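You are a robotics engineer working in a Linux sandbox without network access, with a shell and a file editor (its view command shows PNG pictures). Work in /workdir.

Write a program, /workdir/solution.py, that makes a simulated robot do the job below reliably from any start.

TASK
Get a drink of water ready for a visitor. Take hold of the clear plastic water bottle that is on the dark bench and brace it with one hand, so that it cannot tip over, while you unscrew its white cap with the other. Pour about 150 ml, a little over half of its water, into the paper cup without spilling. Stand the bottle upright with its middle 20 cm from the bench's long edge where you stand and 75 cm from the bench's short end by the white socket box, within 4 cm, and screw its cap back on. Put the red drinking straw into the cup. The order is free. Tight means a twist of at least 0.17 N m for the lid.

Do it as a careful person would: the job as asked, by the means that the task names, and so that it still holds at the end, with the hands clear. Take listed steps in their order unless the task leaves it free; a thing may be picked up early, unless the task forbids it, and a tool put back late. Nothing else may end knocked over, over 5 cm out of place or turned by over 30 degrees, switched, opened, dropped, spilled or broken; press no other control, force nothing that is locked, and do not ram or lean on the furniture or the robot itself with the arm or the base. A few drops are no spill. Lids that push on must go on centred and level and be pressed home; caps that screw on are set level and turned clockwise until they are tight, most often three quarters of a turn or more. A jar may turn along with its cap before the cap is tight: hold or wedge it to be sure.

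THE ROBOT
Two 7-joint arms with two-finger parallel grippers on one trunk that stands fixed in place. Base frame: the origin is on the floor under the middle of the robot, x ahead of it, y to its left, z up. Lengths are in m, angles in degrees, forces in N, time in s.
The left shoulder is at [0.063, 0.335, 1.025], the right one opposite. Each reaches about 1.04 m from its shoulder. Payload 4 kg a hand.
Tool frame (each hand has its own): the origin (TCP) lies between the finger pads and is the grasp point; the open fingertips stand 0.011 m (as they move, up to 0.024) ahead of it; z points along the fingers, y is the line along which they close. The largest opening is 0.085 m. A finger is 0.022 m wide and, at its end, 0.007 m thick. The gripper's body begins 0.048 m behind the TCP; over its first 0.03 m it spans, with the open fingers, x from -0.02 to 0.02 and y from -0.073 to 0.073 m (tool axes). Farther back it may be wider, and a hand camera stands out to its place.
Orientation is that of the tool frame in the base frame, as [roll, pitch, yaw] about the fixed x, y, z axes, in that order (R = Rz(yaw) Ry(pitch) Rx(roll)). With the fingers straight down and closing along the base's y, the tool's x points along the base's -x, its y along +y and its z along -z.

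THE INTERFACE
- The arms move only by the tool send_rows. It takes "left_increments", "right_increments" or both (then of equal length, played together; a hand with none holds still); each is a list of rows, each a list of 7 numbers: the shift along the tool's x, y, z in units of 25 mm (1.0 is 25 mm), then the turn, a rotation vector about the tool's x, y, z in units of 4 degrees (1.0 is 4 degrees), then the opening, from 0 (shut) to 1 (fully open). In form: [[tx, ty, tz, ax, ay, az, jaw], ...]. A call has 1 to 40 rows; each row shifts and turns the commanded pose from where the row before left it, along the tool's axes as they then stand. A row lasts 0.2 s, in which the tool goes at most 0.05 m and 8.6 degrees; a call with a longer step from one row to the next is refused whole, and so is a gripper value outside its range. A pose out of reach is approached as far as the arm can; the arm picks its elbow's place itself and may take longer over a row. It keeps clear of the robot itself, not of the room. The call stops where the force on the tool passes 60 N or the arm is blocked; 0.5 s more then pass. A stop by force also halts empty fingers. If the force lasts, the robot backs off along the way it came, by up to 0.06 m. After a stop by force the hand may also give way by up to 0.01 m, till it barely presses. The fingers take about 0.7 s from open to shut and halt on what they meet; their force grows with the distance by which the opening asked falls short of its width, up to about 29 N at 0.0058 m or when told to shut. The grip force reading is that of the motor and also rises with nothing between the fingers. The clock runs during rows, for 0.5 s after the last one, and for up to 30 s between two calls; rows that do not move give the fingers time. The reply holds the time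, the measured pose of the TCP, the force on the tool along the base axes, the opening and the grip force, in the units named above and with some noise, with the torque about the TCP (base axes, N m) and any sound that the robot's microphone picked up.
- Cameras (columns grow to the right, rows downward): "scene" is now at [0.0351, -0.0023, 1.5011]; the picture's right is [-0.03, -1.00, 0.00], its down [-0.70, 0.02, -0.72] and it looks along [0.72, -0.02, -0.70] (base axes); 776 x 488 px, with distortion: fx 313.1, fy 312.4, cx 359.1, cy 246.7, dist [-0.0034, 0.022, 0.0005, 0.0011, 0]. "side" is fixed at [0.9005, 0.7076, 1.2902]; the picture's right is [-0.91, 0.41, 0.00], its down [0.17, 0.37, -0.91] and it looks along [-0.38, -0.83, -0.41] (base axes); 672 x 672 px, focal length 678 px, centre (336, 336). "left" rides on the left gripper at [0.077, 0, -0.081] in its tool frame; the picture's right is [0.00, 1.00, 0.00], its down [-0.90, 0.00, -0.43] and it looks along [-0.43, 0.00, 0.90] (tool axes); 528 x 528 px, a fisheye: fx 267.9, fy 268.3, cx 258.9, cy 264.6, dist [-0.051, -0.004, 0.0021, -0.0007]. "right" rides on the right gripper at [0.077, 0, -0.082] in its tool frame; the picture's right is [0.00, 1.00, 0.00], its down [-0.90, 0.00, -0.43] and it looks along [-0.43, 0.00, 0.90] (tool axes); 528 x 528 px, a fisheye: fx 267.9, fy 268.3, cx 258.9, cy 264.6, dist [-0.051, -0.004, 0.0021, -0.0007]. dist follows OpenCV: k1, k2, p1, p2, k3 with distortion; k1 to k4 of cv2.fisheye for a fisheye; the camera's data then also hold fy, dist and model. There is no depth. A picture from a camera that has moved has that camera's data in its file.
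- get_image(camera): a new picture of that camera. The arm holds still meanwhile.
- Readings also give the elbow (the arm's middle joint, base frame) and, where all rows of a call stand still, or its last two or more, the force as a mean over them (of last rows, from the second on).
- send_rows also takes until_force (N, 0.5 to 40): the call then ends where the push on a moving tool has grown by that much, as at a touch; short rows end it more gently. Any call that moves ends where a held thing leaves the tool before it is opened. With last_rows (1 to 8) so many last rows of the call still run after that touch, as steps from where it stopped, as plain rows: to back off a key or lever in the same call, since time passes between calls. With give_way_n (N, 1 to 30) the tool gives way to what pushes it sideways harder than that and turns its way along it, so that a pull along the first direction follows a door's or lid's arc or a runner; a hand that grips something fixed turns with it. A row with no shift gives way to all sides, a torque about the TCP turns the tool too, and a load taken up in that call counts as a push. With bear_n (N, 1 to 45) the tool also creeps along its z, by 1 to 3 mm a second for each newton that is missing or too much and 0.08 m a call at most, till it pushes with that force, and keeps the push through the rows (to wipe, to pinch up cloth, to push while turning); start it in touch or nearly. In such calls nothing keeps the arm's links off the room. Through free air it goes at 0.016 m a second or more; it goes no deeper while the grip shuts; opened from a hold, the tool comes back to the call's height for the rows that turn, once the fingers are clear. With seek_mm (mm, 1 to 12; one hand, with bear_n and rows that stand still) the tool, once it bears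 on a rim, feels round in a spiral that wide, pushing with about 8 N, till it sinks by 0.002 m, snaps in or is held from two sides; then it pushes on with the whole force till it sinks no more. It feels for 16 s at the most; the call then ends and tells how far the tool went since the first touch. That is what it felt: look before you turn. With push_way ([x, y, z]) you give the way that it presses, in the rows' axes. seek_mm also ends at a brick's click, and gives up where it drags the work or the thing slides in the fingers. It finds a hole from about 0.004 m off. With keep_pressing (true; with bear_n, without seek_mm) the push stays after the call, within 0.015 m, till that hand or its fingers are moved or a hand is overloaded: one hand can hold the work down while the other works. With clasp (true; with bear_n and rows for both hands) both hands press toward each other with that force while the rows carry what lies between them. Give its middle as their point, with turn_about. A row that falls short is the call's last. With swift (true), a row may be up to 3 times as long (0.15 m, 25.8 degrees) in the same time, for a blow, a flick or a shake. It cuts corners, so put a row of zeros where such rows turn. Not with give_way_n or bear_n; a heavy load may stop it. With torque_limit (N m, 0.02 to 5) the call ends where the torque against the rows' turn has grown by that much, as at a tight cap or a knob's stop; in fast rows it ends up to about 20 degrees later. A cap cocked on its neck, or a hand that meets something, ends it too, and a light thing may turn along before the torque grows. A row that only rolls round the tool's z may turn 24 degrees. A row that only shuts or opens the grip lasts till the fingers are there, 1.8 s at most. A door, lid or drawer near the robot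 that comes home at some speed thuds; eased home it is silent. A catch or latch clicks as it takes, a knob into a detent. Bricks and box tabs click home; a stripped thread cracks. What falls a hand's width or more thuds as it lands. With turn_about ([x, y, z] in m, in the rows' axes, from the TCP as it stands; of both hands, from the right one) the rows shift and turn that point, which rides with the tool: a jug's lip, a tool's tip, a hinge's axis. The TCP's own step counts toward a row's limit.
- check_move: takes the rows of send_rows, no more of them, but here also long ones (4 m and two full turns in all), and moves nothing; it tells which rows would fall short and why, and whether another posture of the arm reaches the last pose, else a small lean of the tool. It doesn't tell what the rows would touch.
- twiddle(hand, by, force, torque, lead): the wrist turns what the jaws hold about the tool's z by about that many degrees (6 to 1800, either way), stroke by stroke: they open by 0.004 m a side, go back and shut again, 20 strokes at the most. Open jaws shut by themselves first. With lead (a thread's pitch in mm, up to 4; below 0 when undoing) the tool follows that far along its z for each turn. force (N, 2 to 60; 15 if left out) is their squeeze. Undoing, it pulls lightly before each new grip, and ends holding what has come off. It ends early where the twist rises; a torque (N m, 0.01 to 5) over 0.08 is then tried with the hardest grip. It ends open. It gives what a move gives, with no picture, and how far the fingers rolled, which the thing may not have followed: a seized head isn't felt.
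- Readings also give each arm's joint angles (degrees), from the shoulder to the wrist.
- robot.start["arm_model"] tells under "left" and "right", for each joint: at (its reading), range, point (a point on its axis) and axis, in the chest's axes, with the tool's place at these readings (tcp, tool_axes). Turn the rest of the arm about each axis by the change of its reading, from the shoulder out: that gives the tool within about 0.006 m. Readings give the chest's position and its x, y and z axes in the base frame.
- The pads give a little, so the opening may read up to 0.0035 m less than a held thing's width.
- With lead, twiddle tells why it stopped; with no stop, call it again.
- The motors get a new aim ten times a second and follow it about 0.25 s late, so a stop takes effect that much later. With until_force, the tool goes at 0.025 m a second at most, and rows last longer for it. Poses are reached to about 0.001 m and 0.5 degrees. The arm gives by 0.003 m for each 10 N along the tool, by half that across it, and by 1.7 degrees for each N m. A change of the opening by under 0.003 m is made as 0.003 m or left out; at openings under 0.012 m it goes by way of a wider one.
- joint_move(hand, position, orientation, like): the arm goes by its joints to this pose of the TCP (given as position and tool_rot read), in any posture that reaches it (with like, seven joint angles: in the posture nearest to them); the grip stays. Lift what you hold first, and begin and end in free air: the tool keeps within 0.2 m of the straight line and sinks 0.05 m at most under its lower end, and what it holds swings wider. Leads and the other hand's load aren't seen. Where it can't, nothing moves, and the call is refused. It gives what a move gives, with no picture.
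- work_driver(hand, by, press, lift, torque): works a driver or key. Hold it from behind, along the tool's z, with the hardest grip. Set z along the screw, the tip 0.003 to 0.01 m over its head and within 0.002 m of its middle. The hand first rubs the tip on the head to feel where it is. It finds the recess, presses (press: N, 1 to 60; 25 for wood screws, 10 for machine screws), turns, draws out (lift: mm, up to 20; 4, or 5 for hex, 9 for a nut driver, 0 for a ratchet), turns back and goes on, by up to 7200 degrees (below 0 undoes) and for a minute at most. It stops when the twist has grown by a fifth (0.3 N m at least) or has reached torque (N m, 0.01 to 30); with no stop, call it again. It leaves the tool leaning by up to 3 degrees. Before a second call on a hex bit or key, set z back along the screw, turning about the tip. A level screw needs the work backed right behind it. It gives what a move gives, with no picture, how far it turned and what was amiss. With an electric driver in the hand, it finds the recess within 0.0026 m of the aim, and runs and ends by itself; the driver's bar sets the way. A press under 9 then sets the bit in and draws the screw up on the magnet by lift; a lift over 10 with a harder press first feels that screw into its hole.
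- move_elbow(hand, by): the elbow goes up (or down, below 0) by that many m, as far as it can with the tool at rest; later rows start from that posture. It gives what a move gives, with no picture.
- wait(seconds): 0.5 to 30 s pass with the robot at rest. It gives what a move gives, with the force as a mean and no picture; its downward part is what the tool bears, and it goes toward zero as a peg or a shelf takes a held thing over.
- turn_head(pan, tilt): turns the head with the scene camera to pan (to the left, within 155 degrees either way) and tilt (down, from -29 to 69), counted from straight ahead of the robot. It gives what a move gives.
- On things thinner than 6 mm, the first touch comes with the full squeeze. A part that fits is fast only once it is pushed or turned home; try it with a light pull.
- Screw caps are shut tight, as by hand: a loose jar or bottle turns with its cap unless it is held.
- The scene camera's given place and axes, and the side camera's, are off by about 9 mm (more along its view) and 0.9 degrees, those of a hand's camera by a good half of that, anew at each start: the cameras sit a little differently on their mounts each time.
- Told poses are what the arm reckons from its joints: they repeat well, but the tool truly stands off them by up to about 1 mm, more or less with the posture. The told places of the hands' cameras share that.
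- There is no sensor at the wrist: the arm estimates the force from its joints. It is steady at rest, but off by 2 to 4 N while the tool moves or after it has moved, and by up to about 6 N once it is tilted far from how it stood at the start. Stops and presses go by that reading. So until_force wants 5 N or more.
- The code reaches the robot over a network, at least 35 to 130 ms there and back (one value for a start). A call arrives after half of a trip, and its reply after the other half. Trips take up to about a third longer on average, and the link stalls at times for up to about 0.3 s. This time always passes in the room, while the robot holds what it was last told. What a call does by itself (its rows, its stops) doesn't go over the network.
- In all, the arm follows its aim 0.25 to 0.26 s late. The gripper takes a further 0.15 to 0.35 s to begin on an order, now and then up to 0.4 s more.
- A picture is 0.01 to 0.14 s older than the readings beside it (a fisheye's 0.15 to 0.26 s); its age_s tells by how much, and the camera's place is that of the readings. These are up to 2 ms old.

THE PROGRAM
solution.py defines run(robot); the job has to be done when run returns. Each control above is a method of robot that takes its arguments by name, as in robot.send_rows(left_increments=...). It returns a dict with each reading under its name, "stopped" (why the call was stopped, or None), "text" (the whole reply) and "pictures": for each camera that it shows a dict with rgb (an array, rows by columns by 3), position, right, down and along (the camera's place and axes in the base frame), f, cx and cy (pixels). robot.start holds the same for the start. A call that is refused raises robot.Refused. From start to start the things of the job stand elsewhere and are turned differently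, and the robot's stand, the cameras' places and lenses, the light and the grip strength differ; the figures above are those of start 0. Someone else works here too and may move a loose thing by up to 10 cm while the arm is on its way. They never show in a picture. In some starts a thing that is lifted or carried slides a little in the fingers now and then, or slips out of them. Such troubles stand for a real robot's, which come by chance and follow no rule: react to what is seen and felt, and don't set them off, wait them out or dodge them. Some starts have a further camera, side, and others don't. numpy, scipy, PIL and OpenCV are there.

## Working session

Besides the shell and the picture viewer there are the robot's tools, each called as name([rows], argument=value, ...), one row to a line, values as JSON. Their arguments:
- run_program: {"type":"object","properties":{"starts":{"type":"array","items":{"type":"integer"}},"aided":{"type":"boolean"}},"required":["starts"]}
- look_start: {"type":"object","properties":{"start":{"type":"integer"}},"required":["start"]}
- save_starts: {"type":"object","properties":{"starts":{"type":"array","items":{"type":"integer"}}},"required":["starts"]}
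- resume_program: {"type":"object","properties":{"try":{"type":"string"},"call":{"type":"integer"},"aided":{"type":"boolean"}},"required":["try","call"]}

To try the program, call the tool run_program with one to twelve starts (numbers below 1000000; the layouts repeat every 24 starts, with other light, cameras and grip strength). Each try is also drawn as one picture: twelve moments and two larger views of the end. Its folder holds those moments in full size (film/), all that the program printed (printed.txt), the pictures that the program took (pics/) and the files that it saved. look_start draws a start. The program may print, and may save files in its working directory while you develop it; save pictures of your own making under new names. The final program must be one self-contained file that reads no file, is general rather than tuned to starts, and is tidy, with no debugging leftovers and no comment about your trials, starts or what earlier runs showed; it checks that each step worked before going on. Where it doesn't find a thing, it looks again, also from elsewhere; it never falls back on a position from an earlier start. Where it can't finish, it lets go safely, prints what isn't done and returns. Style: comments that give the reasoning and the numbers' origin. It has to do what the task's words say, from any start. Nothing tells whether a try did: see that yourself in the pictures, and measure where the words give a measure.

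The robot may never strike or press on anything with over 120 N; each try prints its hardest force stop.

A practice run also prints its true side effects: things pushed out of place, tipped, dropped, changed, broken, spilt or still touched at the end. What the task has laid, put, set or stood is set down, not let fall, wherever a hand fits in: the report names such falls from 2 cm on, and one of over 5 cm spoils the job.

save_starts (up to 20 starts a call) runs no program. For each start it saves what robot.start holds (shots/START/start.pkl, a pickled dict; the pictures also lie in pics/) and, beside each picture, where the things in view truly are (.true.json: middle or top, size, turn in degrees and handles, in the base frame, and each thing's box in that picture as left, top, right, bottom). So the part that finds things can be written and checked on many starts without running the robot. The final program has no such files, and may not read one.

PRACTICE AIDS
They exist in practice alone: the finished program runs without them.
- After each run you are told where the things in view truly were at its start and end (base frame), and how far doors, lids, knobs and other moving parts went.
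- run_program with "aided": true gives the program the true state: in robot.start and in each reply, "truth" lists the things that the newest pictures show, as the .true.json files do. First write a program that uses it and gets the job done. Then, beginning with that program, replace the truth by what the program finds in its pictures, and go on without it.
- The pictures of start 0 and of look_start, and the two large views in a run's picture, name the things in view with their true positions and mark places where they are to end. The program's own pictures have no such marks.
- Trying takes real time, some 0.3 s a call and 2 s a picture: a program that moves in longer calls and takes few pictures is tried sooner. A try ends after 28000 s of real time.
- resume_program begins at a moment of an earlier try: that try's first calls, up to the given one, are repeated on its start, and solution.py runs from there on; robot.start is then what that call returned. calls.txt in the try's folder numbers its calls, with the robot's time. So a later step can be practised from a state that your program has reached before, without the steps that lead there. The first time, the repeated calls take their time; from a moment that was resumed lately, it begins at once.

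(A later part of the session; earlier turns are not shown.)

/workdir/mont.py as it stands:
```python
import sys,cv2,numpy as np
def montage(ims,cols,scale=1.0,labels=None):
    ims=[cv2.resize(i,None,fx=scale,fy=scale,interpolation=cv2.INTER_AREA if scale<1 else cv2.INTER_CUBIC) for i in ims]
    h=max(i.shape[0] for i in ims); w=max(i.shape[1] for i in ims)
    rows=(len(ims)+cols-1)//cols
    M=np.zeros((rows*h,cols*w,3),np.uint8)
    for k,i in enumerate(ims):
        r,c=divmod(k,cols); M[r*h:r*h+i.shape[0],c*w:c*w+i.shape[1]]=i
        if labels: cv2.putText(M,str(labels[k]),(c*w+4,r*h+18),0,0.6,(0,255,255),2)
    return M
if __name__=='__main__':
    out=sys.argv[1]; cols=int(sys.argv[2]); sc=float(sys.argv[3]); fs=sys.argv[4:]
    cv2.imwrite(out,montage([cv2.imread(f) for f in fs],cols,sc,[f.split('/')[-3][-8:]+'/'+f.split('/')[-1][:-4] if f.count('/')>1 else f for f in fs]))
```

View /workdir/v/a.png

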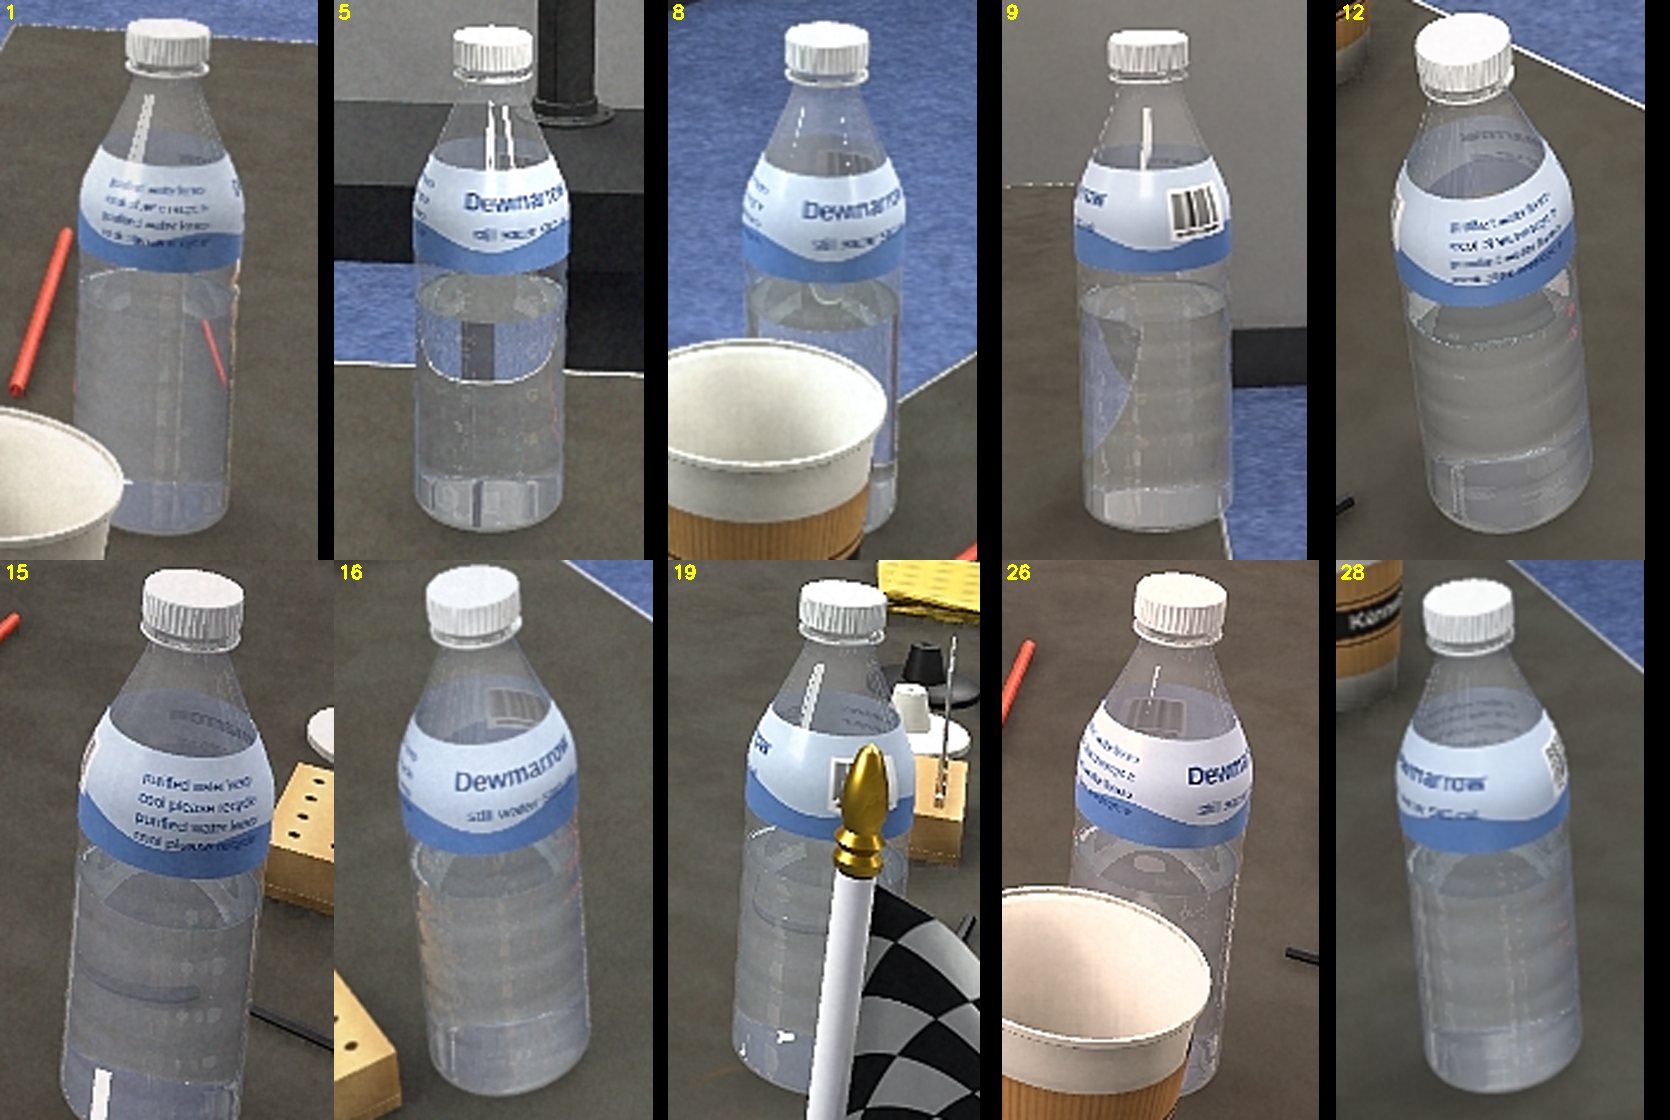

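View /workdir/v/b.png

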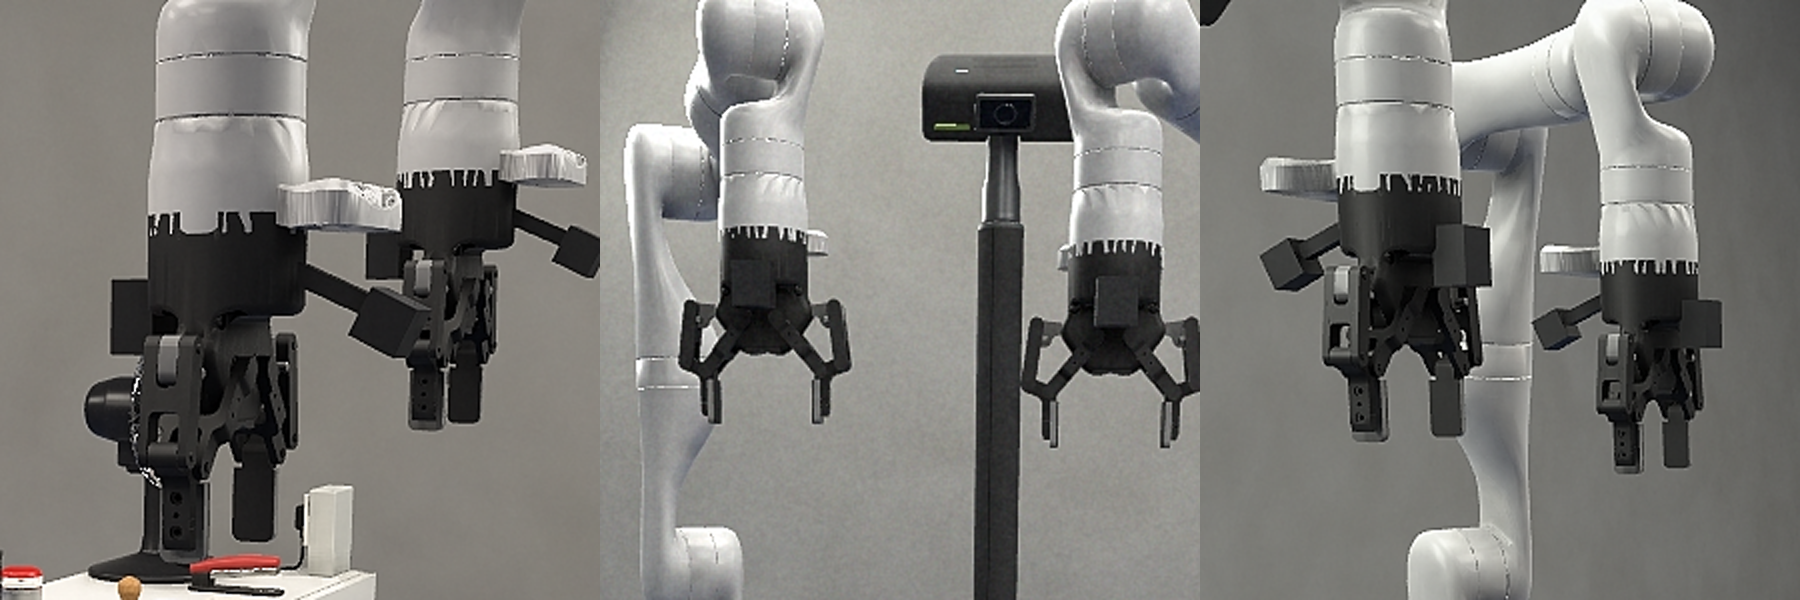

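```bash
mkdir -p /workdir/dev && cd /workdir && cat > dev/kin.py <<'E'
import numpy as np, pickle
from scipy.spatial.transform import Rotation as Rot
class Arm:
    def __init__(s, start, hand):
        m=start['arm_model'][hand]; A=np.array(start['chest axes']).T; c=np.array(start['chest position'])
        s.at=np.array(m['at']); s.range=np.array(m['range'])
        s.pt=np.array(m['point'])@A.T+c; ax=np.array(m['axis'])@A.T; s.ax=ax/np.linalg.norm(ax,axis=1)[:,None]
        s.tcp=A@np.array(m['tcp'])+c; s.R=A@np.array(m['tool_axes']).T
    def fk(s,q):
        R=np.eye(3); t=np.zeros(3); P=[];Ax=[]
        for p,a,d in zip(s.pt,s.ax,np.radians(np.asarray(q)-s.at)):
            P.append(R@p+t);Ax.append(R@a)
            Q=Rot.from_rotvec(a*d).as_matrix()
            t=t+R@(p-Q@p); R=R@Q
        return R@s.tcp+t,R@s.R,np.array(P),np.array(Ax)
    def ik(s,p,R,q0,n=100):
        q=np.array(q0,float)
        for i in range(n):
            pc,Rc,P,Ax=s.fk(q)
            e=np.r_[p-pc,0.3*Rot.from_matrix(R@Rc.T).as_rotvec()]
            if np.linalg.norm(e)<2e-4: break
            J=np.vstack([np.cross(Ax,pc-P).T,0.3*Ax.T])
            dq=np.degrees(J.T@np.linalg.solve(J@J.T+1e-4*np.eye(6),e))
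            q=np.clip(q+dq*min(1,10/abs(dq).max()),s.range[:,0],s.range[:,1])
        return q,np.linalg.norm(e)
def frame(z,x):
    z=np.array(z,float);z/=np.linalg.norm(z);x=np.array(x,float);x-=z*(x@z);x/=np.linalg.norm(x)
    return np.c_[x,np.cross(z,x),z]
if __name__=='__main__':
    np.set_printoptions(precision=3,suppress=True)
    st=pickle.load(open('shots/0/start.pkl','rb'))
    L=Arm(st,'left');R=Arm(st,'right')
    for a in (L,R):
        print(a.fk(np.zeros(7)))
    for x in (0.665,0.70,0.715,0.73):
      for y in (0.2,0.26,0.335):
        for z in (0.988,1.02,1.05):
            q,e=L.ik(np.array([x,y,z]),frame([0,0,-1],[1,0,0]),[0,40,0,50,0,90,0]); print(x,y,z,q.round(0),round(e,4))
    for p,yaw in (((0.5,-0.3,1.0),0),((0.715,0.3,0.88),45),((0.865,0.205,0.88),34),((0.637,0.039,0.88),-10),((0.7,-0.3,0.93),0)):
        q,e=R.ik(np.array(p),frame([np.cos(np.radians(yaw)),np.sin(np.radians(yaw)),0],[0,0,1]),[0,50,0,100,0,-60,0]); print(p,q.round(0),round(e,4),R.fk(q)[2][3])
E
python3 dev/kin.py
```

```text
(array([0.06 , 0.329, 2.069]), array([[-1., -0., -0.],
       [ 0., -1.,  0.],
       [-0.,  0.,  1.]]), array([[0.06 , 0.33 , 0.896],
       [0.06 , 0.335, 1.025],
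       [0.06 , 0.342, 1.235],
       [0.06 , 0.335, 1.445],
       [0.06 , 0.329, 1.654],
       [0.06 , 0.329, 1.76 ],
       [0.06 , 0.329, 1.927]]), array([[ 0.,  0., -1.],
       [ 0.,  1.,  0.],
       [-0., -0.,  1.],
       [ 0.,  1., -0.],
       [-0.,  0.,  1.],
       [ 0.,  1., -0.],
       [-0.,  0.,  1.]]))
(array([ 0.06 , -0.329,  2.069]), array([[-1., -0.,  0.],
       [ 0., -1.,  0.],
       [ 0.,  0.,  1.]]), array([[ 0.06 , -0.33 ,  0.896],
       [ 0.06 , -0.335,  1.025],
       [ 0.06 , -0.342,  1.235],
       [ 0.06 , -0.335,  1.446],
       [ 0.06 , -0.329,  1.654],
       [ 0.06 , -0.329,  1.76 ],
       [ 0.06 , -0.329,  1.927]]), array([[ 0.,  0.,  1.],
       [ 0.,  1.,  0.],
       [-0.,  0., -1.],
       [ 0.,  1., -0.],
       [-0., -0., -1.],
       [ 0.,  1., -0.],
       [-0., -0., -1.]]))
0.665 0.2 0.988 [ 12.  46.  -0.  47.   0.  87. -12.] 0.0
0.665 0.2 1.02 [ 12.  46.  -0.  41.   0.  93. -12.] 0.0
0.665 0.2 1.05 [ 12.  47.   0.  34.  -0.  99. -12.] 0.0001
0.665 0.26 0.988 [ 6. 45. -0. 50.  0. 85. -7.] 0.0001
0.665 0.26 1.02 [ 6. 44. -0. 45.  0. 91. -6.] 0.0001
0.665 0.26 1.05 [ 6. 45.  0. 38. -0. 97. -6.] 0.0
0.665 0.335 0.988 [-1. 44.  0. 52. -0. 85.  1.] 0.0
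0.665 0.335 1.02 [-1. 44.  0. 46. -0. 90.  1.] 0.0
0.665 0.335 1.05 [-1. 44.  0. 40. -0. 96.  1.] 0.0001
0.7 0.2 0.988 [ 11.  54.   0.  32.  -0.  94. -11.] 0.0001
0.7 0.2 1.02 [ 11.  55.   0.  23.  -0. 102. -11.] 0.0001
0.7 0.2 1.05 [ 11.  60.   1.   7.  -1. 113. -11.] 0.0002
0.7 0.26 0.988 [ 6. 52.  0. 36. -0. 92. -6.] 0.0
0.7 0.26 1.02 [ 6. 52.  0. 29. -0. 99. -6.] 0.0001
0.7 0.26 1.05 [  6.  55.   1.  19.  -1. 107.  -6.] 0.0
0.7 0.335 0.988 [-0. 51.  0. 38. -0. 91.  1.] 0.0
0.7 0.335 1.02 [-0. 51.  1. 31. -0. 98.  1.] 0.0001
0.7 0.335 1.05 [ -0.  53.   1.  22.  -1. 105.   1.] 0.0001
0.715 0.2 0.988 [ 11.  58.   0.  23.  -0.  99. -11.] 0.0001
0.715 0.2 1.02 [ 11.  62.   1.   7.  -1. 110. -11.] 0.0002
0.715 0.2 1.05 [ 10.  66.  19.   2. -21. 117. -13.] 0.0664
0.715 0.26 0.988 [ 6. 55.  0. 29. -0. 96. -6.] 0.0002
0.715 0.26 1.02 [  6.  57.   1.  19.  -1. 104.  -6.] 0.0
0.715 0.26 1.05 [  6.  64.   9.   2.  -9. 117.  -6.] 0.0291
0.715 0.335 0.988 [-0. 54.  1. 31. -0. 95.  1.] 0.0001
0.715 0.335 1.02 [ -0.  56.   1.  22.  -1. 103.   1.] 0.0001
0.715 0.335 1.05 [ -1.  62.   2.   2.  -2. 116.   1.] 0.0067
0.73 0.2 0.988 [ 11.  67.   1.   4.  -1. 110. -11.] 0.0001
0.73 0.2 1.02 [  9.  70.  19.   2. -21. 117. -14.] 0.0848
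0.73 0.2 1.05 [  8.  71.  19.   2. -22. 117. -16.] 0.1241
0.73 0.26 0.988 [  6.  60.   1.  18.  -1. 102.  -6.] 0.0
0.73 0.26 1.02 [  5.  67.  12.   2. -12. 117.  -6.] 0.047
0.73 0.26 1.05 [  4.  68.  19.   2. -21. 117.  -9.] 0.0905
0.73 0.335 0.988 [ -0.  59.   1.  21.  -1. 100.   1.] 0.0001
0.73 0.335 1.02 [ -1.  65.   3.   2.  -3. 114.   1.] 0.0122
0.73 0.335 1.05 [ -2.  67.  20.   2. -21. 117.  -2.] 0.0757
(0.5, -0.3, 1.0) [  37.   65.   39.  145.  -18. -117.  -47.] 0.1341 [ 0.372 -0.106  1.198]
(0.715, 0.3, 0.88) [ 37.  77. -12.  66.   6. -52.   8.] 0.0 [ 0.389 -0.086  1.123]
(0.865, 0.205, 0.88) [ 30.  83.  -9.  48.   4. -40.   6.] 0.0001 [ 0.423 -0.125  1.08 ]
(0.637, 0.039, 0.88) [ 48.  71. -15.  90. -60. -93.  24.] 0.0 [ 0.331 -0.04   1.165]
(0.7, -0.3, 0.93) [  4.  59.  -2. 126.  -5. -95.   1.] 0.0 [ 0.42  -0.312  1.243]
```

```bash
cd /workdir && cat > dev/base.py <<'E'
import numpy as np, cv2, pickle, time
from scipy.spatial.transform import Rotation as Rot
np.set_printoptions(precision=4,suppress=True,linewidth=200)
def frame(z,x):
    z=np.array(z,float);z/=np.linalg.norm(z);x=np.array(x,float);x=x-z*(x@z);x/=np.linalg.norm(x)
    return np.c_[x,np.cross(z,x),z]
def side(yaw,dip=0):
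    y,d=np.radians([yaw,dip]); return frame([np.cos(y)*np.cos(d),np.sin(y)*np.cos(d),-np.sin(d)],[np.cos(y)*np.sin(d),np.sin(y)*np.sin(d),np.cos(d)])
def rot(axis,deg):
    a=np.array(axis,float); return Rot.from_rotvec(a/np.linalg.norm(a)*np.radians(deg)).as_matrix()
class Rig:
    def __init__(s,robot):
        s.robot=robot; s.st=robot.start; s.jaw={h:(1.0 if s.st[h+'_grip_width']>0.08 else 0.0) for h in ('left','right')}; s.log=[]
    def call(s,name,**k):
        r=getattr(s.robot,name)(**k)
        if 'left_position' in r: s.st=r
        return r
    def pose(s,h):
        return np.array(s.st[h+'_position']),Rot.from_euler('xyz',s.st[h+'_tool_rot'],degrees=True).as_matrix()
    def rows(s,h,way,step=0.03,turn=6,jaw=None):
        p,R=s.pose(h); out=[]
        if jaw is not None: s.jaw[h]=jaw
        for p1,R1 in way:
            p1=np.array(p1,float); R1=R if R1 is None else R1
            w=Rot.from_matrix(R.T@R1).as_rotvec()
            n=max(1,int(np.ceil(max(np.linalg.norm(p1-p)/step,np.degrees(np.linalg.norm(w))/turn))))
            d=(p1-p)/n
            for i in range(n):
                out.append([*(R.T@d/0.025),*(np.degrees(w)/n/4),s.jaw[h]]); R=R@Rot.from_rotvec(w/n).as_matrix()
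            p=p1
        return [[float(v) for v in r] for r in out]
    def go(s,h,*way,step=0.03,turn=6,jaw=None,**k):
        rows=s.rows(h,way,step,turn,jaw)
        for i in range(0,len(rows),40):
            r=s.call('send_rows',**{h+'_increments':rows[i:i+40]},**k)
            if r['stopped']: print('STOP',r['stopped']); break
        p,R=s.pose(h)
        e=np.degrees(Rot.from_matrix(R.T@way[-1][1]).as_rotvec()) if way[-1][1] is not None else None
        print('go',h,'t',r['t'],p,'err',(p-way[-1][0])*1000,e,'q',s.st[h+'_joint angles'],'F',s.st[h+'_contact_force'],'w',s.st[h+'_grip_width'],s.st[h+'_grasp_force'])
        return r
    def grip(s,h,jaw,n=1):
        s.jaw[h]=jaw; r=s.call('send_rows',**{h+'_increments':[[0,0,0,0,0,0,jaw]]*n})
        print('grip',h,r['t'],r[h+'_grip_width'],r[h+'_grasp_force'],r[h+'_contact_force'],r[h+'_position'],r['stopped']); return r
    def jm(s,h,p,R,like=None):
        k={'like':like} if like else {}
        r=s.call('joint_move',hand=h,position=[float(v) for v in p],orientation=[float(v) for v in Rot.from_matrix(R).as_euler('xyz',degrees=True)],**k)
        print('jm',h,r['t'],r[h+'_position'],r[h+'_joint angles'],r['stopped']); return r
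    def pic(s,c):
        r=s.call('get_image',camera=c); return r
    def truth(s,r=None):
        return {t['name']:t for t in (r or s.st)['truth']} if isinstance((r or s.st)['truth'],list) else {t['name']:t for t in (r or s.st)['truth']['things']}
E
cat > dev/e1.py <<'E'
def run(robot):
    g=Rig(robot)
    print(robot.start['truth'])
    T=g.truth(); b=np.array(T['water bottle']['centre']); c=np.array(T['paper cup']['centre'])
    r=g.jm('left',[0.55,0.42,1.15],frame([0,0,-1],[1,0,0]),[-10,30,0,60,0,90,10]); print(r['text'], r.keys())
    r=g.jm('right',[0.60,-0.40,1.2],side(20,40),[-10,10,0,110,0,0,0])
    r=g.pic('scene'); print(r.keys(),r['text'])
    g.pic('right'); g.pic('left')
    r=g.go('right',([0.65,-0.2,1.15],side(10,50))); print(r.keys(),r['text'])
    g.pic('right')
    yaw=15; d=side(yaw)[:,2]; t=np.array([b[0],b[1],0.79+0.085])
    g.go('right',(t-0.12*d+[0,0,0.15],side(yaw)))
    g.pic('right')
    g.go('right',(t-0.12*d,side(yaw)))
    g.pic('right')
    g.go('right',(t,side(yaw)),step=0.02)
    g.pic('right')
    g.grip('right',0.0)
    g.pic('right')
    print(g.call('wait',seconds=1)['text'])
    g.go('right',(t+[0,0,0.03],None),step=0.01)
    print(g.call('wait',seconds=1)['text'])
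    s=np.array([0.715,0.34,t[2]])
    g.go('right',(s+[0,0,0.03],side(45)),step=0.02)
    g.pic('right')
    r=g.go('right',(s,None),step=0.005); print(r.get('truth'))
    print(g.call('wait',seconds=1)['text'])
    g.go('left',([0.66,0.34,1.08],frame([0,0,-1],[1,0,0])))
    g.pic('left')
    g.go('left',([0.715,0.34,1.03],frame([0,0,-1],[1,0,0])))
    r=g.pic('left'); print(r['truth']); g.pic('right'); g.pic('scene'); g.pic('side')
E
cat dev/base.py dev/e1.py > solution.py
```

```text
(no output)
```

run_program(starts=[0], aided=true)

```text
start 0: the program ran to its end; ended at 41 s after 29 calls; force stops 0; side effects: water is still touched; picture: runs/003_start0/film.png
truly, at the start (base frame, m): water bottle middle [0.845, -0.024, 0.89], turned -137.0 degrees; paper cup middle [0.771, -0.191, 0.846], turned -167.0 degrees; demo bench top [1.04, 0.09, 0.79], turned -90.0 degrees; drinking straw middle [0.76, 0.137, 0.793], turned 0.0 degrees
truly, at the end (base frame, m): water bottle middle [0.717, 0.34, 0.891], turned -111.0 degrees; paper cup middle [0.771, -0.191, 0.846], turned -167.0 degrees; demo bench top [1.04, 0.09, 0.79], turned -90.0 degrees; drinking straw middle [0.76, 0.137, 0.793], turned 0.0 degrees; lid middle [0.717, 0.34, 0.989], turned -111.0 degrees; flag desk stand middle [0.98, 0.3, 0.806], turned -90.0 degrees; flag desk stand middle [0.975, 0.21, 0.806], turned -90.0 degrees; folded cleaning cloth middle [1.0, 0.52, 0.8], turned -90.0 degrees; locating pin middle [0.998, 0.107, 0.845], turned -90.0 degrees; pin block middle [0.98, 0.08, 0.803], turned -90.0 degrees; locating pin middle [0.998, 0.089, 0.845], turned -90.0 degrees; locating pin middle [0.998, 0.071, 0.845], turned -90.0 degrees; bolt middle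 [1.115, 0.315, 0.803], turned 0.0 degrees; locating pin middle [0.998, 0.053, 0.845], turned -90.0 degrees; parts bin middle [1.115, 0.3, 0.822], turned -90.0 degrees; washer middle [1.14, 0.278, 0.795], turned 0.0 degrees
truly, parts that move: kitchen scale tare button slides from 0 (shut) to 2 (open) mm: -0 at the start, -0 to -0 on the way, -0 at the end; button slides from 0 (shut) to 2 (open) mm: -0 at the start, -0 to -0 on the way, -0 at the end; turntable plate turns from 0 (shut) to 360 (open) degrees: 0 at the start, 0 to 0 on the way, 0 at the end
[-0.1     0.2    -0.0002] q [-0.9, 44.2, 0.2, 34.2, 0.0, 101.7, 1.0] F [-0.7, 0.1, 1.1] w 0.0853 0.1
go left t 40.9 [0.7154 0.3402 1.0316] err [0.4 0.2 1.6] [-0.  -0.1  0. ] q [-0.9, 57.1, 0.6, 16.7, -0.6, 106.1, 1.2] F [-0.5, 0.1, -0.6] w 0.0853 0.0
[{'name': 'water bottle', 'centre': [0.717, 0.34, 0.891], 'size': [0.064, 0.064, 0.201], 'yaw': -111.0, 'tilt': 0, 'foot_top_z': [0.79, 0.991]}, {'name': 'paper cup', 'centre': [0.771, -0.191, 0.846], 'size': [0.09, 0.088, 0.112], 'yaw': -167.0, 'tilt': 0, 'foot_top_z': [0.79, 0.902]}, {'name': 'demo bench', 'top': [1.04, 0.09, 0.79], 'size': [1.36, 0.74], 'yaw': -90.0}, {'name': 'drinking straw', 'centre': [0.76, 0.137, 0.793], 'size': [0.007, 0.007, 0.225], 'yaw': 0.0, 'tilt': 90, 'foot_top_z': [0.79, 0.797]}, {'name': 'lid', 'centre': [0.717, 0.34, 0.989], 'size': [0.032, 0.032, 0.012], 'yaw': -111.0, 'tilt': 0, 'foot_top_z': [0.983, 0.995]}, {'name': 'flag desk stand', 'centre': [0.98, 0.3, 0.806], 'size': [0.072, 0.072, 0.032], 'yaw': -90.0, 'tilt': 0, 'foot_top_z': [0.79, 0.822]}, {'name': 'flag desk stand', 'centre': [0.975, 0.21, 0.806], 'size': [0.072, 0.072, 0.032], 'yaw': -90.0, 'tilt': 0, 'foot_top_z': [0.79, 0.822]}, {'name': 'folded cleaning cloth', 'centre':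 [1.0, 0.52, 0.8], 'size': [0.136, 0.136, 0.02], 'yaw': -90.0, 'tilt': 0, 'foot_top_z': [0.789, 0.811]}, {'name': 'locating pin', 'centre': [0.998, 0.107, 0.845], 'size': [0.005, 0.005, 0.097], 'yaw': -90.0, 'tilt': 0, 'foot_top_z': [0.796, 0.893]}, {'name': 'pin block', 'centre': [0.98, 0.08, 0.803], 'size': [0.08, 0.06, 0.026], 'yaw': -90.0, 'tilt': 0, 'foot_top_z': [0.79, 0.816]}, {'name': 'locating pin', 'centre': [0.998, 0.089, 0.845], 'size': [0.005, 0.005, 0.097], 'yaw': -90.0, 'tilt': 0, 'foot_top_z': [0.796, 0.893]}, {'name': 'locating pin', 'centre': [0.998, 0.071, 0.845], 'size': [0.005, 0.005, 0.097], 'yaw': -90.0, 'tilt': 0, 'foot_top_z': [0.796, 0.893]}, {'name': 'bolt', 'centre': [1.115, 0.315, 0.803], 'size': [0.058, 0.02, 0.017], 'yaw': 0.0, 'tilt': 0, 'foot_top_z': [0.794, 0.811]}, {'name': 'locating pin', 'centre': [0.998, 0.053, 0.845], 'size': [0.005, 0.005, 0.097], 'yaw': -90.0, 'tilt': 0, 'foot_top_z': [0.796, 0.893]}, {'name': 'parts bin', 'centre': [1.115, 0.3, 0.822], 'size': [0.1, 0.15, 0.065], 'yaw': -90.0, 'tilt': 0, 'foot_top_z': [0.79, 0.855], 'handles': [[1.043, 0.3, 0.822]]}, {'name': 'washer', 'centre': [1.14, 0.278, 0.795], 'size': [0.024, 0.024, 0.003], 'yaw': 0.0, 'tilt': 0, 'foot_top_z': [0.794, 0.797]}]
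```

```bash
cd /workdir; ls runs/003_start0 runs/003_start0/pics runs/003_start0/film; cat runs/003_start0/calls.txt | cut -c1-150; cut -c1-420 runs/003_start0/printed.txt
```

```text
runs/003_start0:
calls.txt
film
film.png
pics
printed.txt
solution.py

runs/003_start0/film:
00_0s.png
01_8s.png
02_13s.png
03_13s.png
04_13s.png
05_20s.png
06_26s.png
07_34s.png
08_40s.png
09_40s.png
10_41s.png
11_41s.png

runs/003_start0/pics:
000_left.json
000_left.png
000_right.json
000_right.png
000_scene.json
000_scene.png
000_side.json
000_side.png
005_scene.json
005_scene.png
006_right.json
006_right.png
007_left.json
007_left.png
009_right.json
009_right.png
012_right.json
012_right.png
014_right.json
014_right.png
016_right.json
016_right.png
019_right.json
019_right.png
025_right.json
025_right.png
030_left.json
030_left.png
032_left.json
032_left.png
033_right.json
033_right.png
034_scene.json
034_scene.png
035_side.json
035_side.png
1 7.7 s joint_move
2 13.0 s joint_move
3 13.0 s get_image
4 13.1 s get_image
5 13.1 s get_image
6 15.3 s send_rows
7 15.3 s get_image
8 19.6 s send_rows
9 19.6 s get_image
10 21.9 s send_rows
11 22.0 s get_image
12 23.9 s send_rows
13 23.9 s get_image
14 25.6 s send_rows
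15 25.6 s get_image
16 27.2 s wait
17 28.3 s send_rows
18 29.9 s wait
19 34.4 s send_rows
20 34.5 s get_image
21 36.4 s send_rows
22 38.0 s wait
23 39.7 s send_rows
24 39.8 s get_image
25 40.9 s send_rows
26 41.0 s get_image
27 41.0 s get_image
28 41.1 s get_image
29 41.1 s get_image
[{'name': 'water bottle', 'centre': [0.845, -0.024, 0.89], 'size': [0.064, 0.064, 0.201], 'yaw': -137.0, 'tilt': 0, 'foot_top_z': [0.79, 0.991]}, {'name': 'paper cup', 'centre': [0.771, -0.191, 0.846], 'size': [0.09, 0.088, 0.112], 'yaw': -167.0, 'tilt': 0, 'foot_top_z': [0.79, 0.902]}, {'name': 'demo bench', 'top': [1.04, 0.09, 0.79], 'size': [1.36, 0.74], 'yaw': -90.0}, {'name': 'drinking straw', 'centre': [0.76, 0
jm left 7.7 [0.55, 0.4202, 1.1499] [-10.5, 26.9, 0.1, 52.1, 0.0, 101.1, 10.6] None
t: 7.7
left_position: [0.55, 0.4202, 1.1499]
left_tool_rot: [-179.9, 0.2, 0.0]
left_contact_force: [-1.8, -1.2, -0.7]
left_ft_torque: [0.15, -0.57, 0.11]
left_grip_width: 0.0853
left_grasp_force: 0.0
left_joint angles: [-10.5, 26.9, 0.1, 52.1, 0.0, 101.1, 10.6]
left_elbow: [0.246, 0.37, 1.4]
right_position: [0.4237, -0.1787, 1.153]
right_tool_rot: [-180.0, 0.1, 180.0]
right_contact_force: [1.9, -0.5, 0.1]
right_ft_torque: [0.09, 0.3, -0.08]
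right_grip_width: 0.0853
right_grasp_force: 0.1
right_joint angles: [-4.3, 14.0, -36.5, 73.5, 8.3, 95.0, 149.4]
right_elbow: [0.1571, -0.3441, 1.4339]
chest position: [0.0001, 0.0001, 1.0247]
chest axes: [[1.0, 0.0, 0.0], [0.0, 1.0, 0.0], [0.0, 0.0, 1.0]]
head pan, tilt: [-1.4, 44.2] dict_keys(['stopped', 'text', 't', 'left_position', 'left_tool_rot', 'left_contact_force', 'left_ft_torque', 'left_grip_width', 'left_grasp_force', 'left_joint angles', 'left_elbow', 'right_position', 'right_tool_rot', 'right_contact_force', 'right_ft_torque', 'right_grip_width', 'right_grasp_force', 'right_joint angles', 'right_elbow', 'chest position', 'chest axes', 'head pan, tilt', 't
jm right 13.0 [0.5999, -0.3999, 1.1999] [-59.8, 8.1, -39.5, 91.7, -36.2, 47.9, 58.9] None
dict_keys(['stopped', 'text', 'taken', 'truth', 'pictures']) taken
go right t 15.3 [ 0.6506 -0.1999  1.1498] err [ 0.6  0.1 -0.2] [ 0.0357 -0.0001  0.0766] q [-7.8, 15.3, -28.4, 84.8, 17.6, 42.8, -15.9] F [2.4, -1.7, 2.6] w 0.0853 0.1
dict_keys(['stopped', 'text', 't', 'left_position', 'left_tool_rot', 'left_contact_force', 'left_ft_torque', 'left_grip_width', 'left_grasp_force', 'left_joint angles', 'left_elbow', 'right_position', 'right_tool_rot', 'right_contact_force', 'right_ft_torque', 'right_grip_width', 'right_grasp_force', 'right_joint angles', 'right_elbow', "right joints allow a turn about the tool's z of", 'chest position', 'chest axes'
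left_position: [0.5498, 0.4201, 1.1502]
left_tool_rot: [-179.9, 0.1, 0.0]
left_contact_force: [-1.4, -1.2, -0.3]
left_ft_torque: [0.12, -0.33, -0.07]
left_grip_width: 0.0853
left_grasp_force: 0.1
left_joint angles: [-10.4, 26.9, 0.1, 52.2, 0.1, 101.1, 10.6]
left_elbow: [0.246, 0.37, 1.4]
right_position: [0.6506, -0.1999, 1.1498]
right_tool_rot: [179.9, -40.0, 10.1]
right_contact_force: [2.4, -1.7, 2.6]
right_ft_torque: [0.0, 0.6, 0.09]
right_grip_width: 0.0853
right_grasp_force: 0.1
right_joint angles: [-7.8, 15.3, -28.4, 84.8, 17.6, 42.8, -15.9]
right_elbow: [0.1662, -0.3509, 1.431]
right joints allow a turn about the tool's z of: [170.0, -220.0]
chest position: [-0.0, 0.0001, 1.0247]
chest axes: [[1.0, 0.0, 0.0001], [0.0, 1.0, 0.0], [-0.0001, 0.0, 1.0]]
head pan, tilt: [-1.4, 44.2]
go right t 19.6 [ 0.7286 -0.0559  1.0248] err [-0.4889 -0.8417 -0.2   ] [0.1 0.  0. ] q [67.8, 66.2, 66.1, 114.0, -6.8, -57.9, -53.8] F [2.1, 0.5, 0.9] w 0.0853 0.1
go right t 21.9 [ 0.7298 -0.0537  0.8765] err [0.7111 1.3583 1.5   ] [-0.      0.0327 -0.0945] q [65.2, 85.4, 56.8, 108.5, -24.7, -64.3, -53.2] F [1.3, -1.2, 0.0] w 0.0853 0.1
go right t 23.9 [ 0.845  -0.0251  0.8758] err [ 0.  -1.1  0.8] [-0.1 -0.  -0. ] q [55.3, 86.9, 58.5, 84.2, -23.5, -49.7, -47.8] F [-0.2, -0.7, 0.7] w 0.0853 0.1
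grip right 25.6 0.0553 26.5 [0.9, -1.0, 2.6] [0.8448, -0.0247, 0.8762] None
t: 27.2
left_position: [0.5498, 0.4202, 1.1501]
left_tool_rot: [-179.9, 0.2, 0.0]
left_contact_force: [-0.8, -0.9, 0.2]
left_mean force: [-0.86, -0.95, 0.11]
left_ft_torque: [0.09, -0.26, 0.08]
left_grip_width: 0.0853
left_grasp_force: 0.0
left_joint angles: [-10.4, 26.9, 0.1, 52.2, 0.0, 101.1, 10.6]
left_elbow: [0.246, 0.37, 1.4]
right_position: [0.8448, -0.0246, 0.8762]
right_tool_rot: [165.5, -90.0, 29.5]
right_contact_force: [-0.4, -1.5, 2.5]
right_mean force: [0.35, -1.28, 2.69]
right_ft_torque: [-0.16, 0.16, 0.04]
right_grip_width: 0.0553
right_grasp_force: 26.9
right_joint angles: [55.7, 87.3, 59.3, 84.2, -23.6, -49.4, -48.5]
right_elbow: [0.3041, 0.0122, 1.0389]
chest position: [-0.0, 0.0001, 1.0247]
chest axes: [[1.0, 0.0, 0.0001], [0.0, 1.0, 0.0], [-0.0001, 0.0, 1.0]]
head pan, tilt: [-1.4, 44.2]
go right t 28.3 [ 0.8443 -0.0238  0.9041] err [-0.7  0.2 -0.9] None q [55.9, 83.7, 59.5, 85.9, -20.4, -49.0, -49.0] F [2.0, 1.1, -2.6] w 0.0553 26.9
t: 29.9
left_position: [0.55, 0.4202, 1.1501]
left_tool_rot: [-179.9, 0.2, 0.0]
left_contact_force: [-0.9, -0.9, 0.1]
left_mean force: [-0.86, -0.92, 0.12]
left_ft_torque: [0.08, -0.26, 0.09]
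left_grip_width: 0.0853
left_grasp_force: 0.0
left_joint angles: [-10.4, 26.9, 0.1, 52.2, 0.0, 101.1, 10.6]
left_elbow: [0.246, 0.37, 1.4]
right_position: [0.8444, -0.0241, 0.9038]
right_tool_rot: [139.3, -90.0, 55.7]
right_contact_force: [2.1, 1.2, -3.8]
right_mean force: [2.05, 1.23, -3.78]
right_ft_torque: [0.12, -0.01, -0.21]
right_grip_width: 0.0553
right_grasp_force: 26.7
right_joint angles: [55.9, 83.8, 59.5, 85.9, -20.4, -49.0, -48.9]
right_elbow: [0.302, 0.0121, 1.0649]
chest position: [0.0002, 0.0001, 1.0247]
chest axes: [[1.0, 0.0, -0.0001], [0.0, 1.0, 0.0], [0.0001, 0.0, 1.0]]
head pan, tilt: [-1.4, 44.2]
go right t 34.4 [0.7141 0.3411 0.9059] err [-0.9  1.1  0.9] [-0.1  0.  -0. ] q [67.9, 85.6, 56.1, 61.3, -14.2, -40.7, -46.0] F [3.0, 1.3, -1.8] w 0.0548 26.0
go right t 36.4 [0.716  0.3398 0.8773] err [ 1.  -0.2  2.3] None q [67.4, 89.0, 56.9, 59.3, -17.2, -41.3, -45.4] F [2.4, -1.4, 2.7] w 0.0548 26.1
[{'name': 'water bottle', 'centre': [0.717, 0.34, 0.891], 'size': [0.064, 0.064, 0.201], 'yaw': -111.0, 'tilt': 0, 'foot_top_z': [0.79, 0.991]}, {'name': 'paper cup', 'centre': [0.771, -0.191, 0.846], 'size': [0.09, 0.088, 0.112], 'yaw': -167.0, 'tilt': 0, 'foot_top_z': [0.79, 0.902]}, {'name': 'demo bench', 'top': [1.04, 0.09, 0.79], 'size': [1.36, 0.74], 'yaw': -90.0}, {'name': 'drinking straw', 'centre': [0.76, 0.
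t: 38.0
left_position: [0.5499, 0.4202, 1.1501]
left_tool_rot: [-179.9, 0.2, 0.0]
left_contact_force: [-0.9, -0.7, 0.0]
left_mean force: [-0.96, -0.67, 0.01]
left_ft_torque: [0.05, -0.27, 0.07]
left_grip_width: 0.0853
left_grasp_force: 0.0
left_joint angles: [-10.4, 26.9, 0.1, 52.2, 0.0, 101.1, 10.6]
left_elbow: [0.246, 0.37, 1.4]
right_position: [0.7162, 0.3399, 0.8773]
right_tool_rot: [-171.6, -90.0, 36.8]
right_contact_force: [2.3, -0.9, 5.3]
right_mean force: [2.21, -1.08, 4.28]
right_ft_torque: [-0.35, 0.28, 0.36]
right_grip_width: 0.0548
right_grasp_force: 26.5
right_joint angles: [67.3, 88.9, 56.8, 59.3, -17.1, -41.3, -45.5]
right_elbow: [0.2299, 0.0549, 1.0271]
chest position: [0.0001, 0.0001, 1.0247]
chest axes: [[1.0, 0.0, 0.0], [0.0, 1.0, 0.0], [0.0, 0.0, 1.0]]
head pan, tilt: [-1.4, 44.2]
go left t 39.7 [0.6602 0.3389 1.0798] err [ 0.2 -1.1 -0.2] [-0.1     0.2    -0.0002] q [-0.9, 44.2, 0.2, 34.2, 0.0, 101.7, 1.0] F [-0.7, 0.1, 1.1] w 0.0853 0.1
go left t 40.9 [0.7154 0.3402 1.0316] err [0.4 0.2 1.6] [-0.  -0.1  0. ] q [-0.9, 57.1, 0.6, 16.7, -0.6, 106.1, 1.2] F [-0.5, 0.1, -0.6] w 0.0853 0.0
[{'name': 'water bottle', 'centre': [0.717, 0.34, 0.891], 'size': [0.064, 0.064, 0.201], 'yaw': -111.0, 'tilt': 0, 'foot_top_z': [0.79, 0.991]}, {'name': 'paper cup', 'centre': [0.771, -0.191, 0.846], 'size': [0.09, 0.088, 0.112], 'yaw': -167.0, 'tilt': 0, 'foot_top_z': [0.79, 0.902]}, {'name': 'demo bench', 'top': [1.04, 0.09, 0.79], 'size': [1.36, 0.74], 'yaw': -90.0}, {'name': 'drinking straw', 'centre': [0.76, 0.
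```

View /workdir/runs/003_start0/film.png

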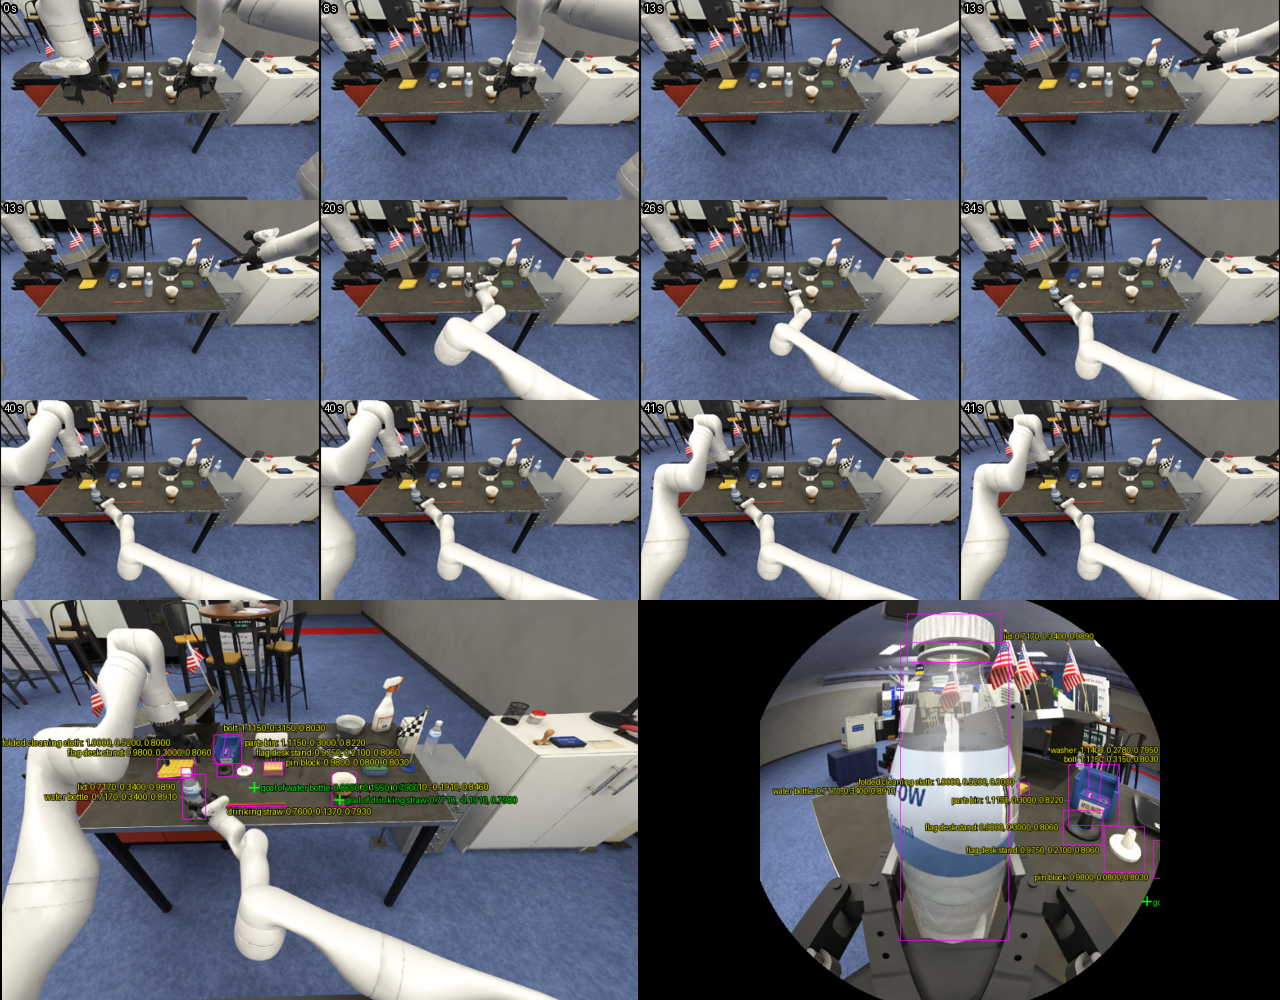

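```bash
cd /workdir; python3 mont.py v/a.png 4 0.9 runs/003_start0/pics/0{06_right,07_left,09_right,12_right,14_right,16_right,19_right,25_right,30_left,32_left,33_right}.png;  python3 mont.py v/b.png 2 1.2 runs/003_start0/pics/0{05_scene,35_side}.png
```

```text
(no output)
```

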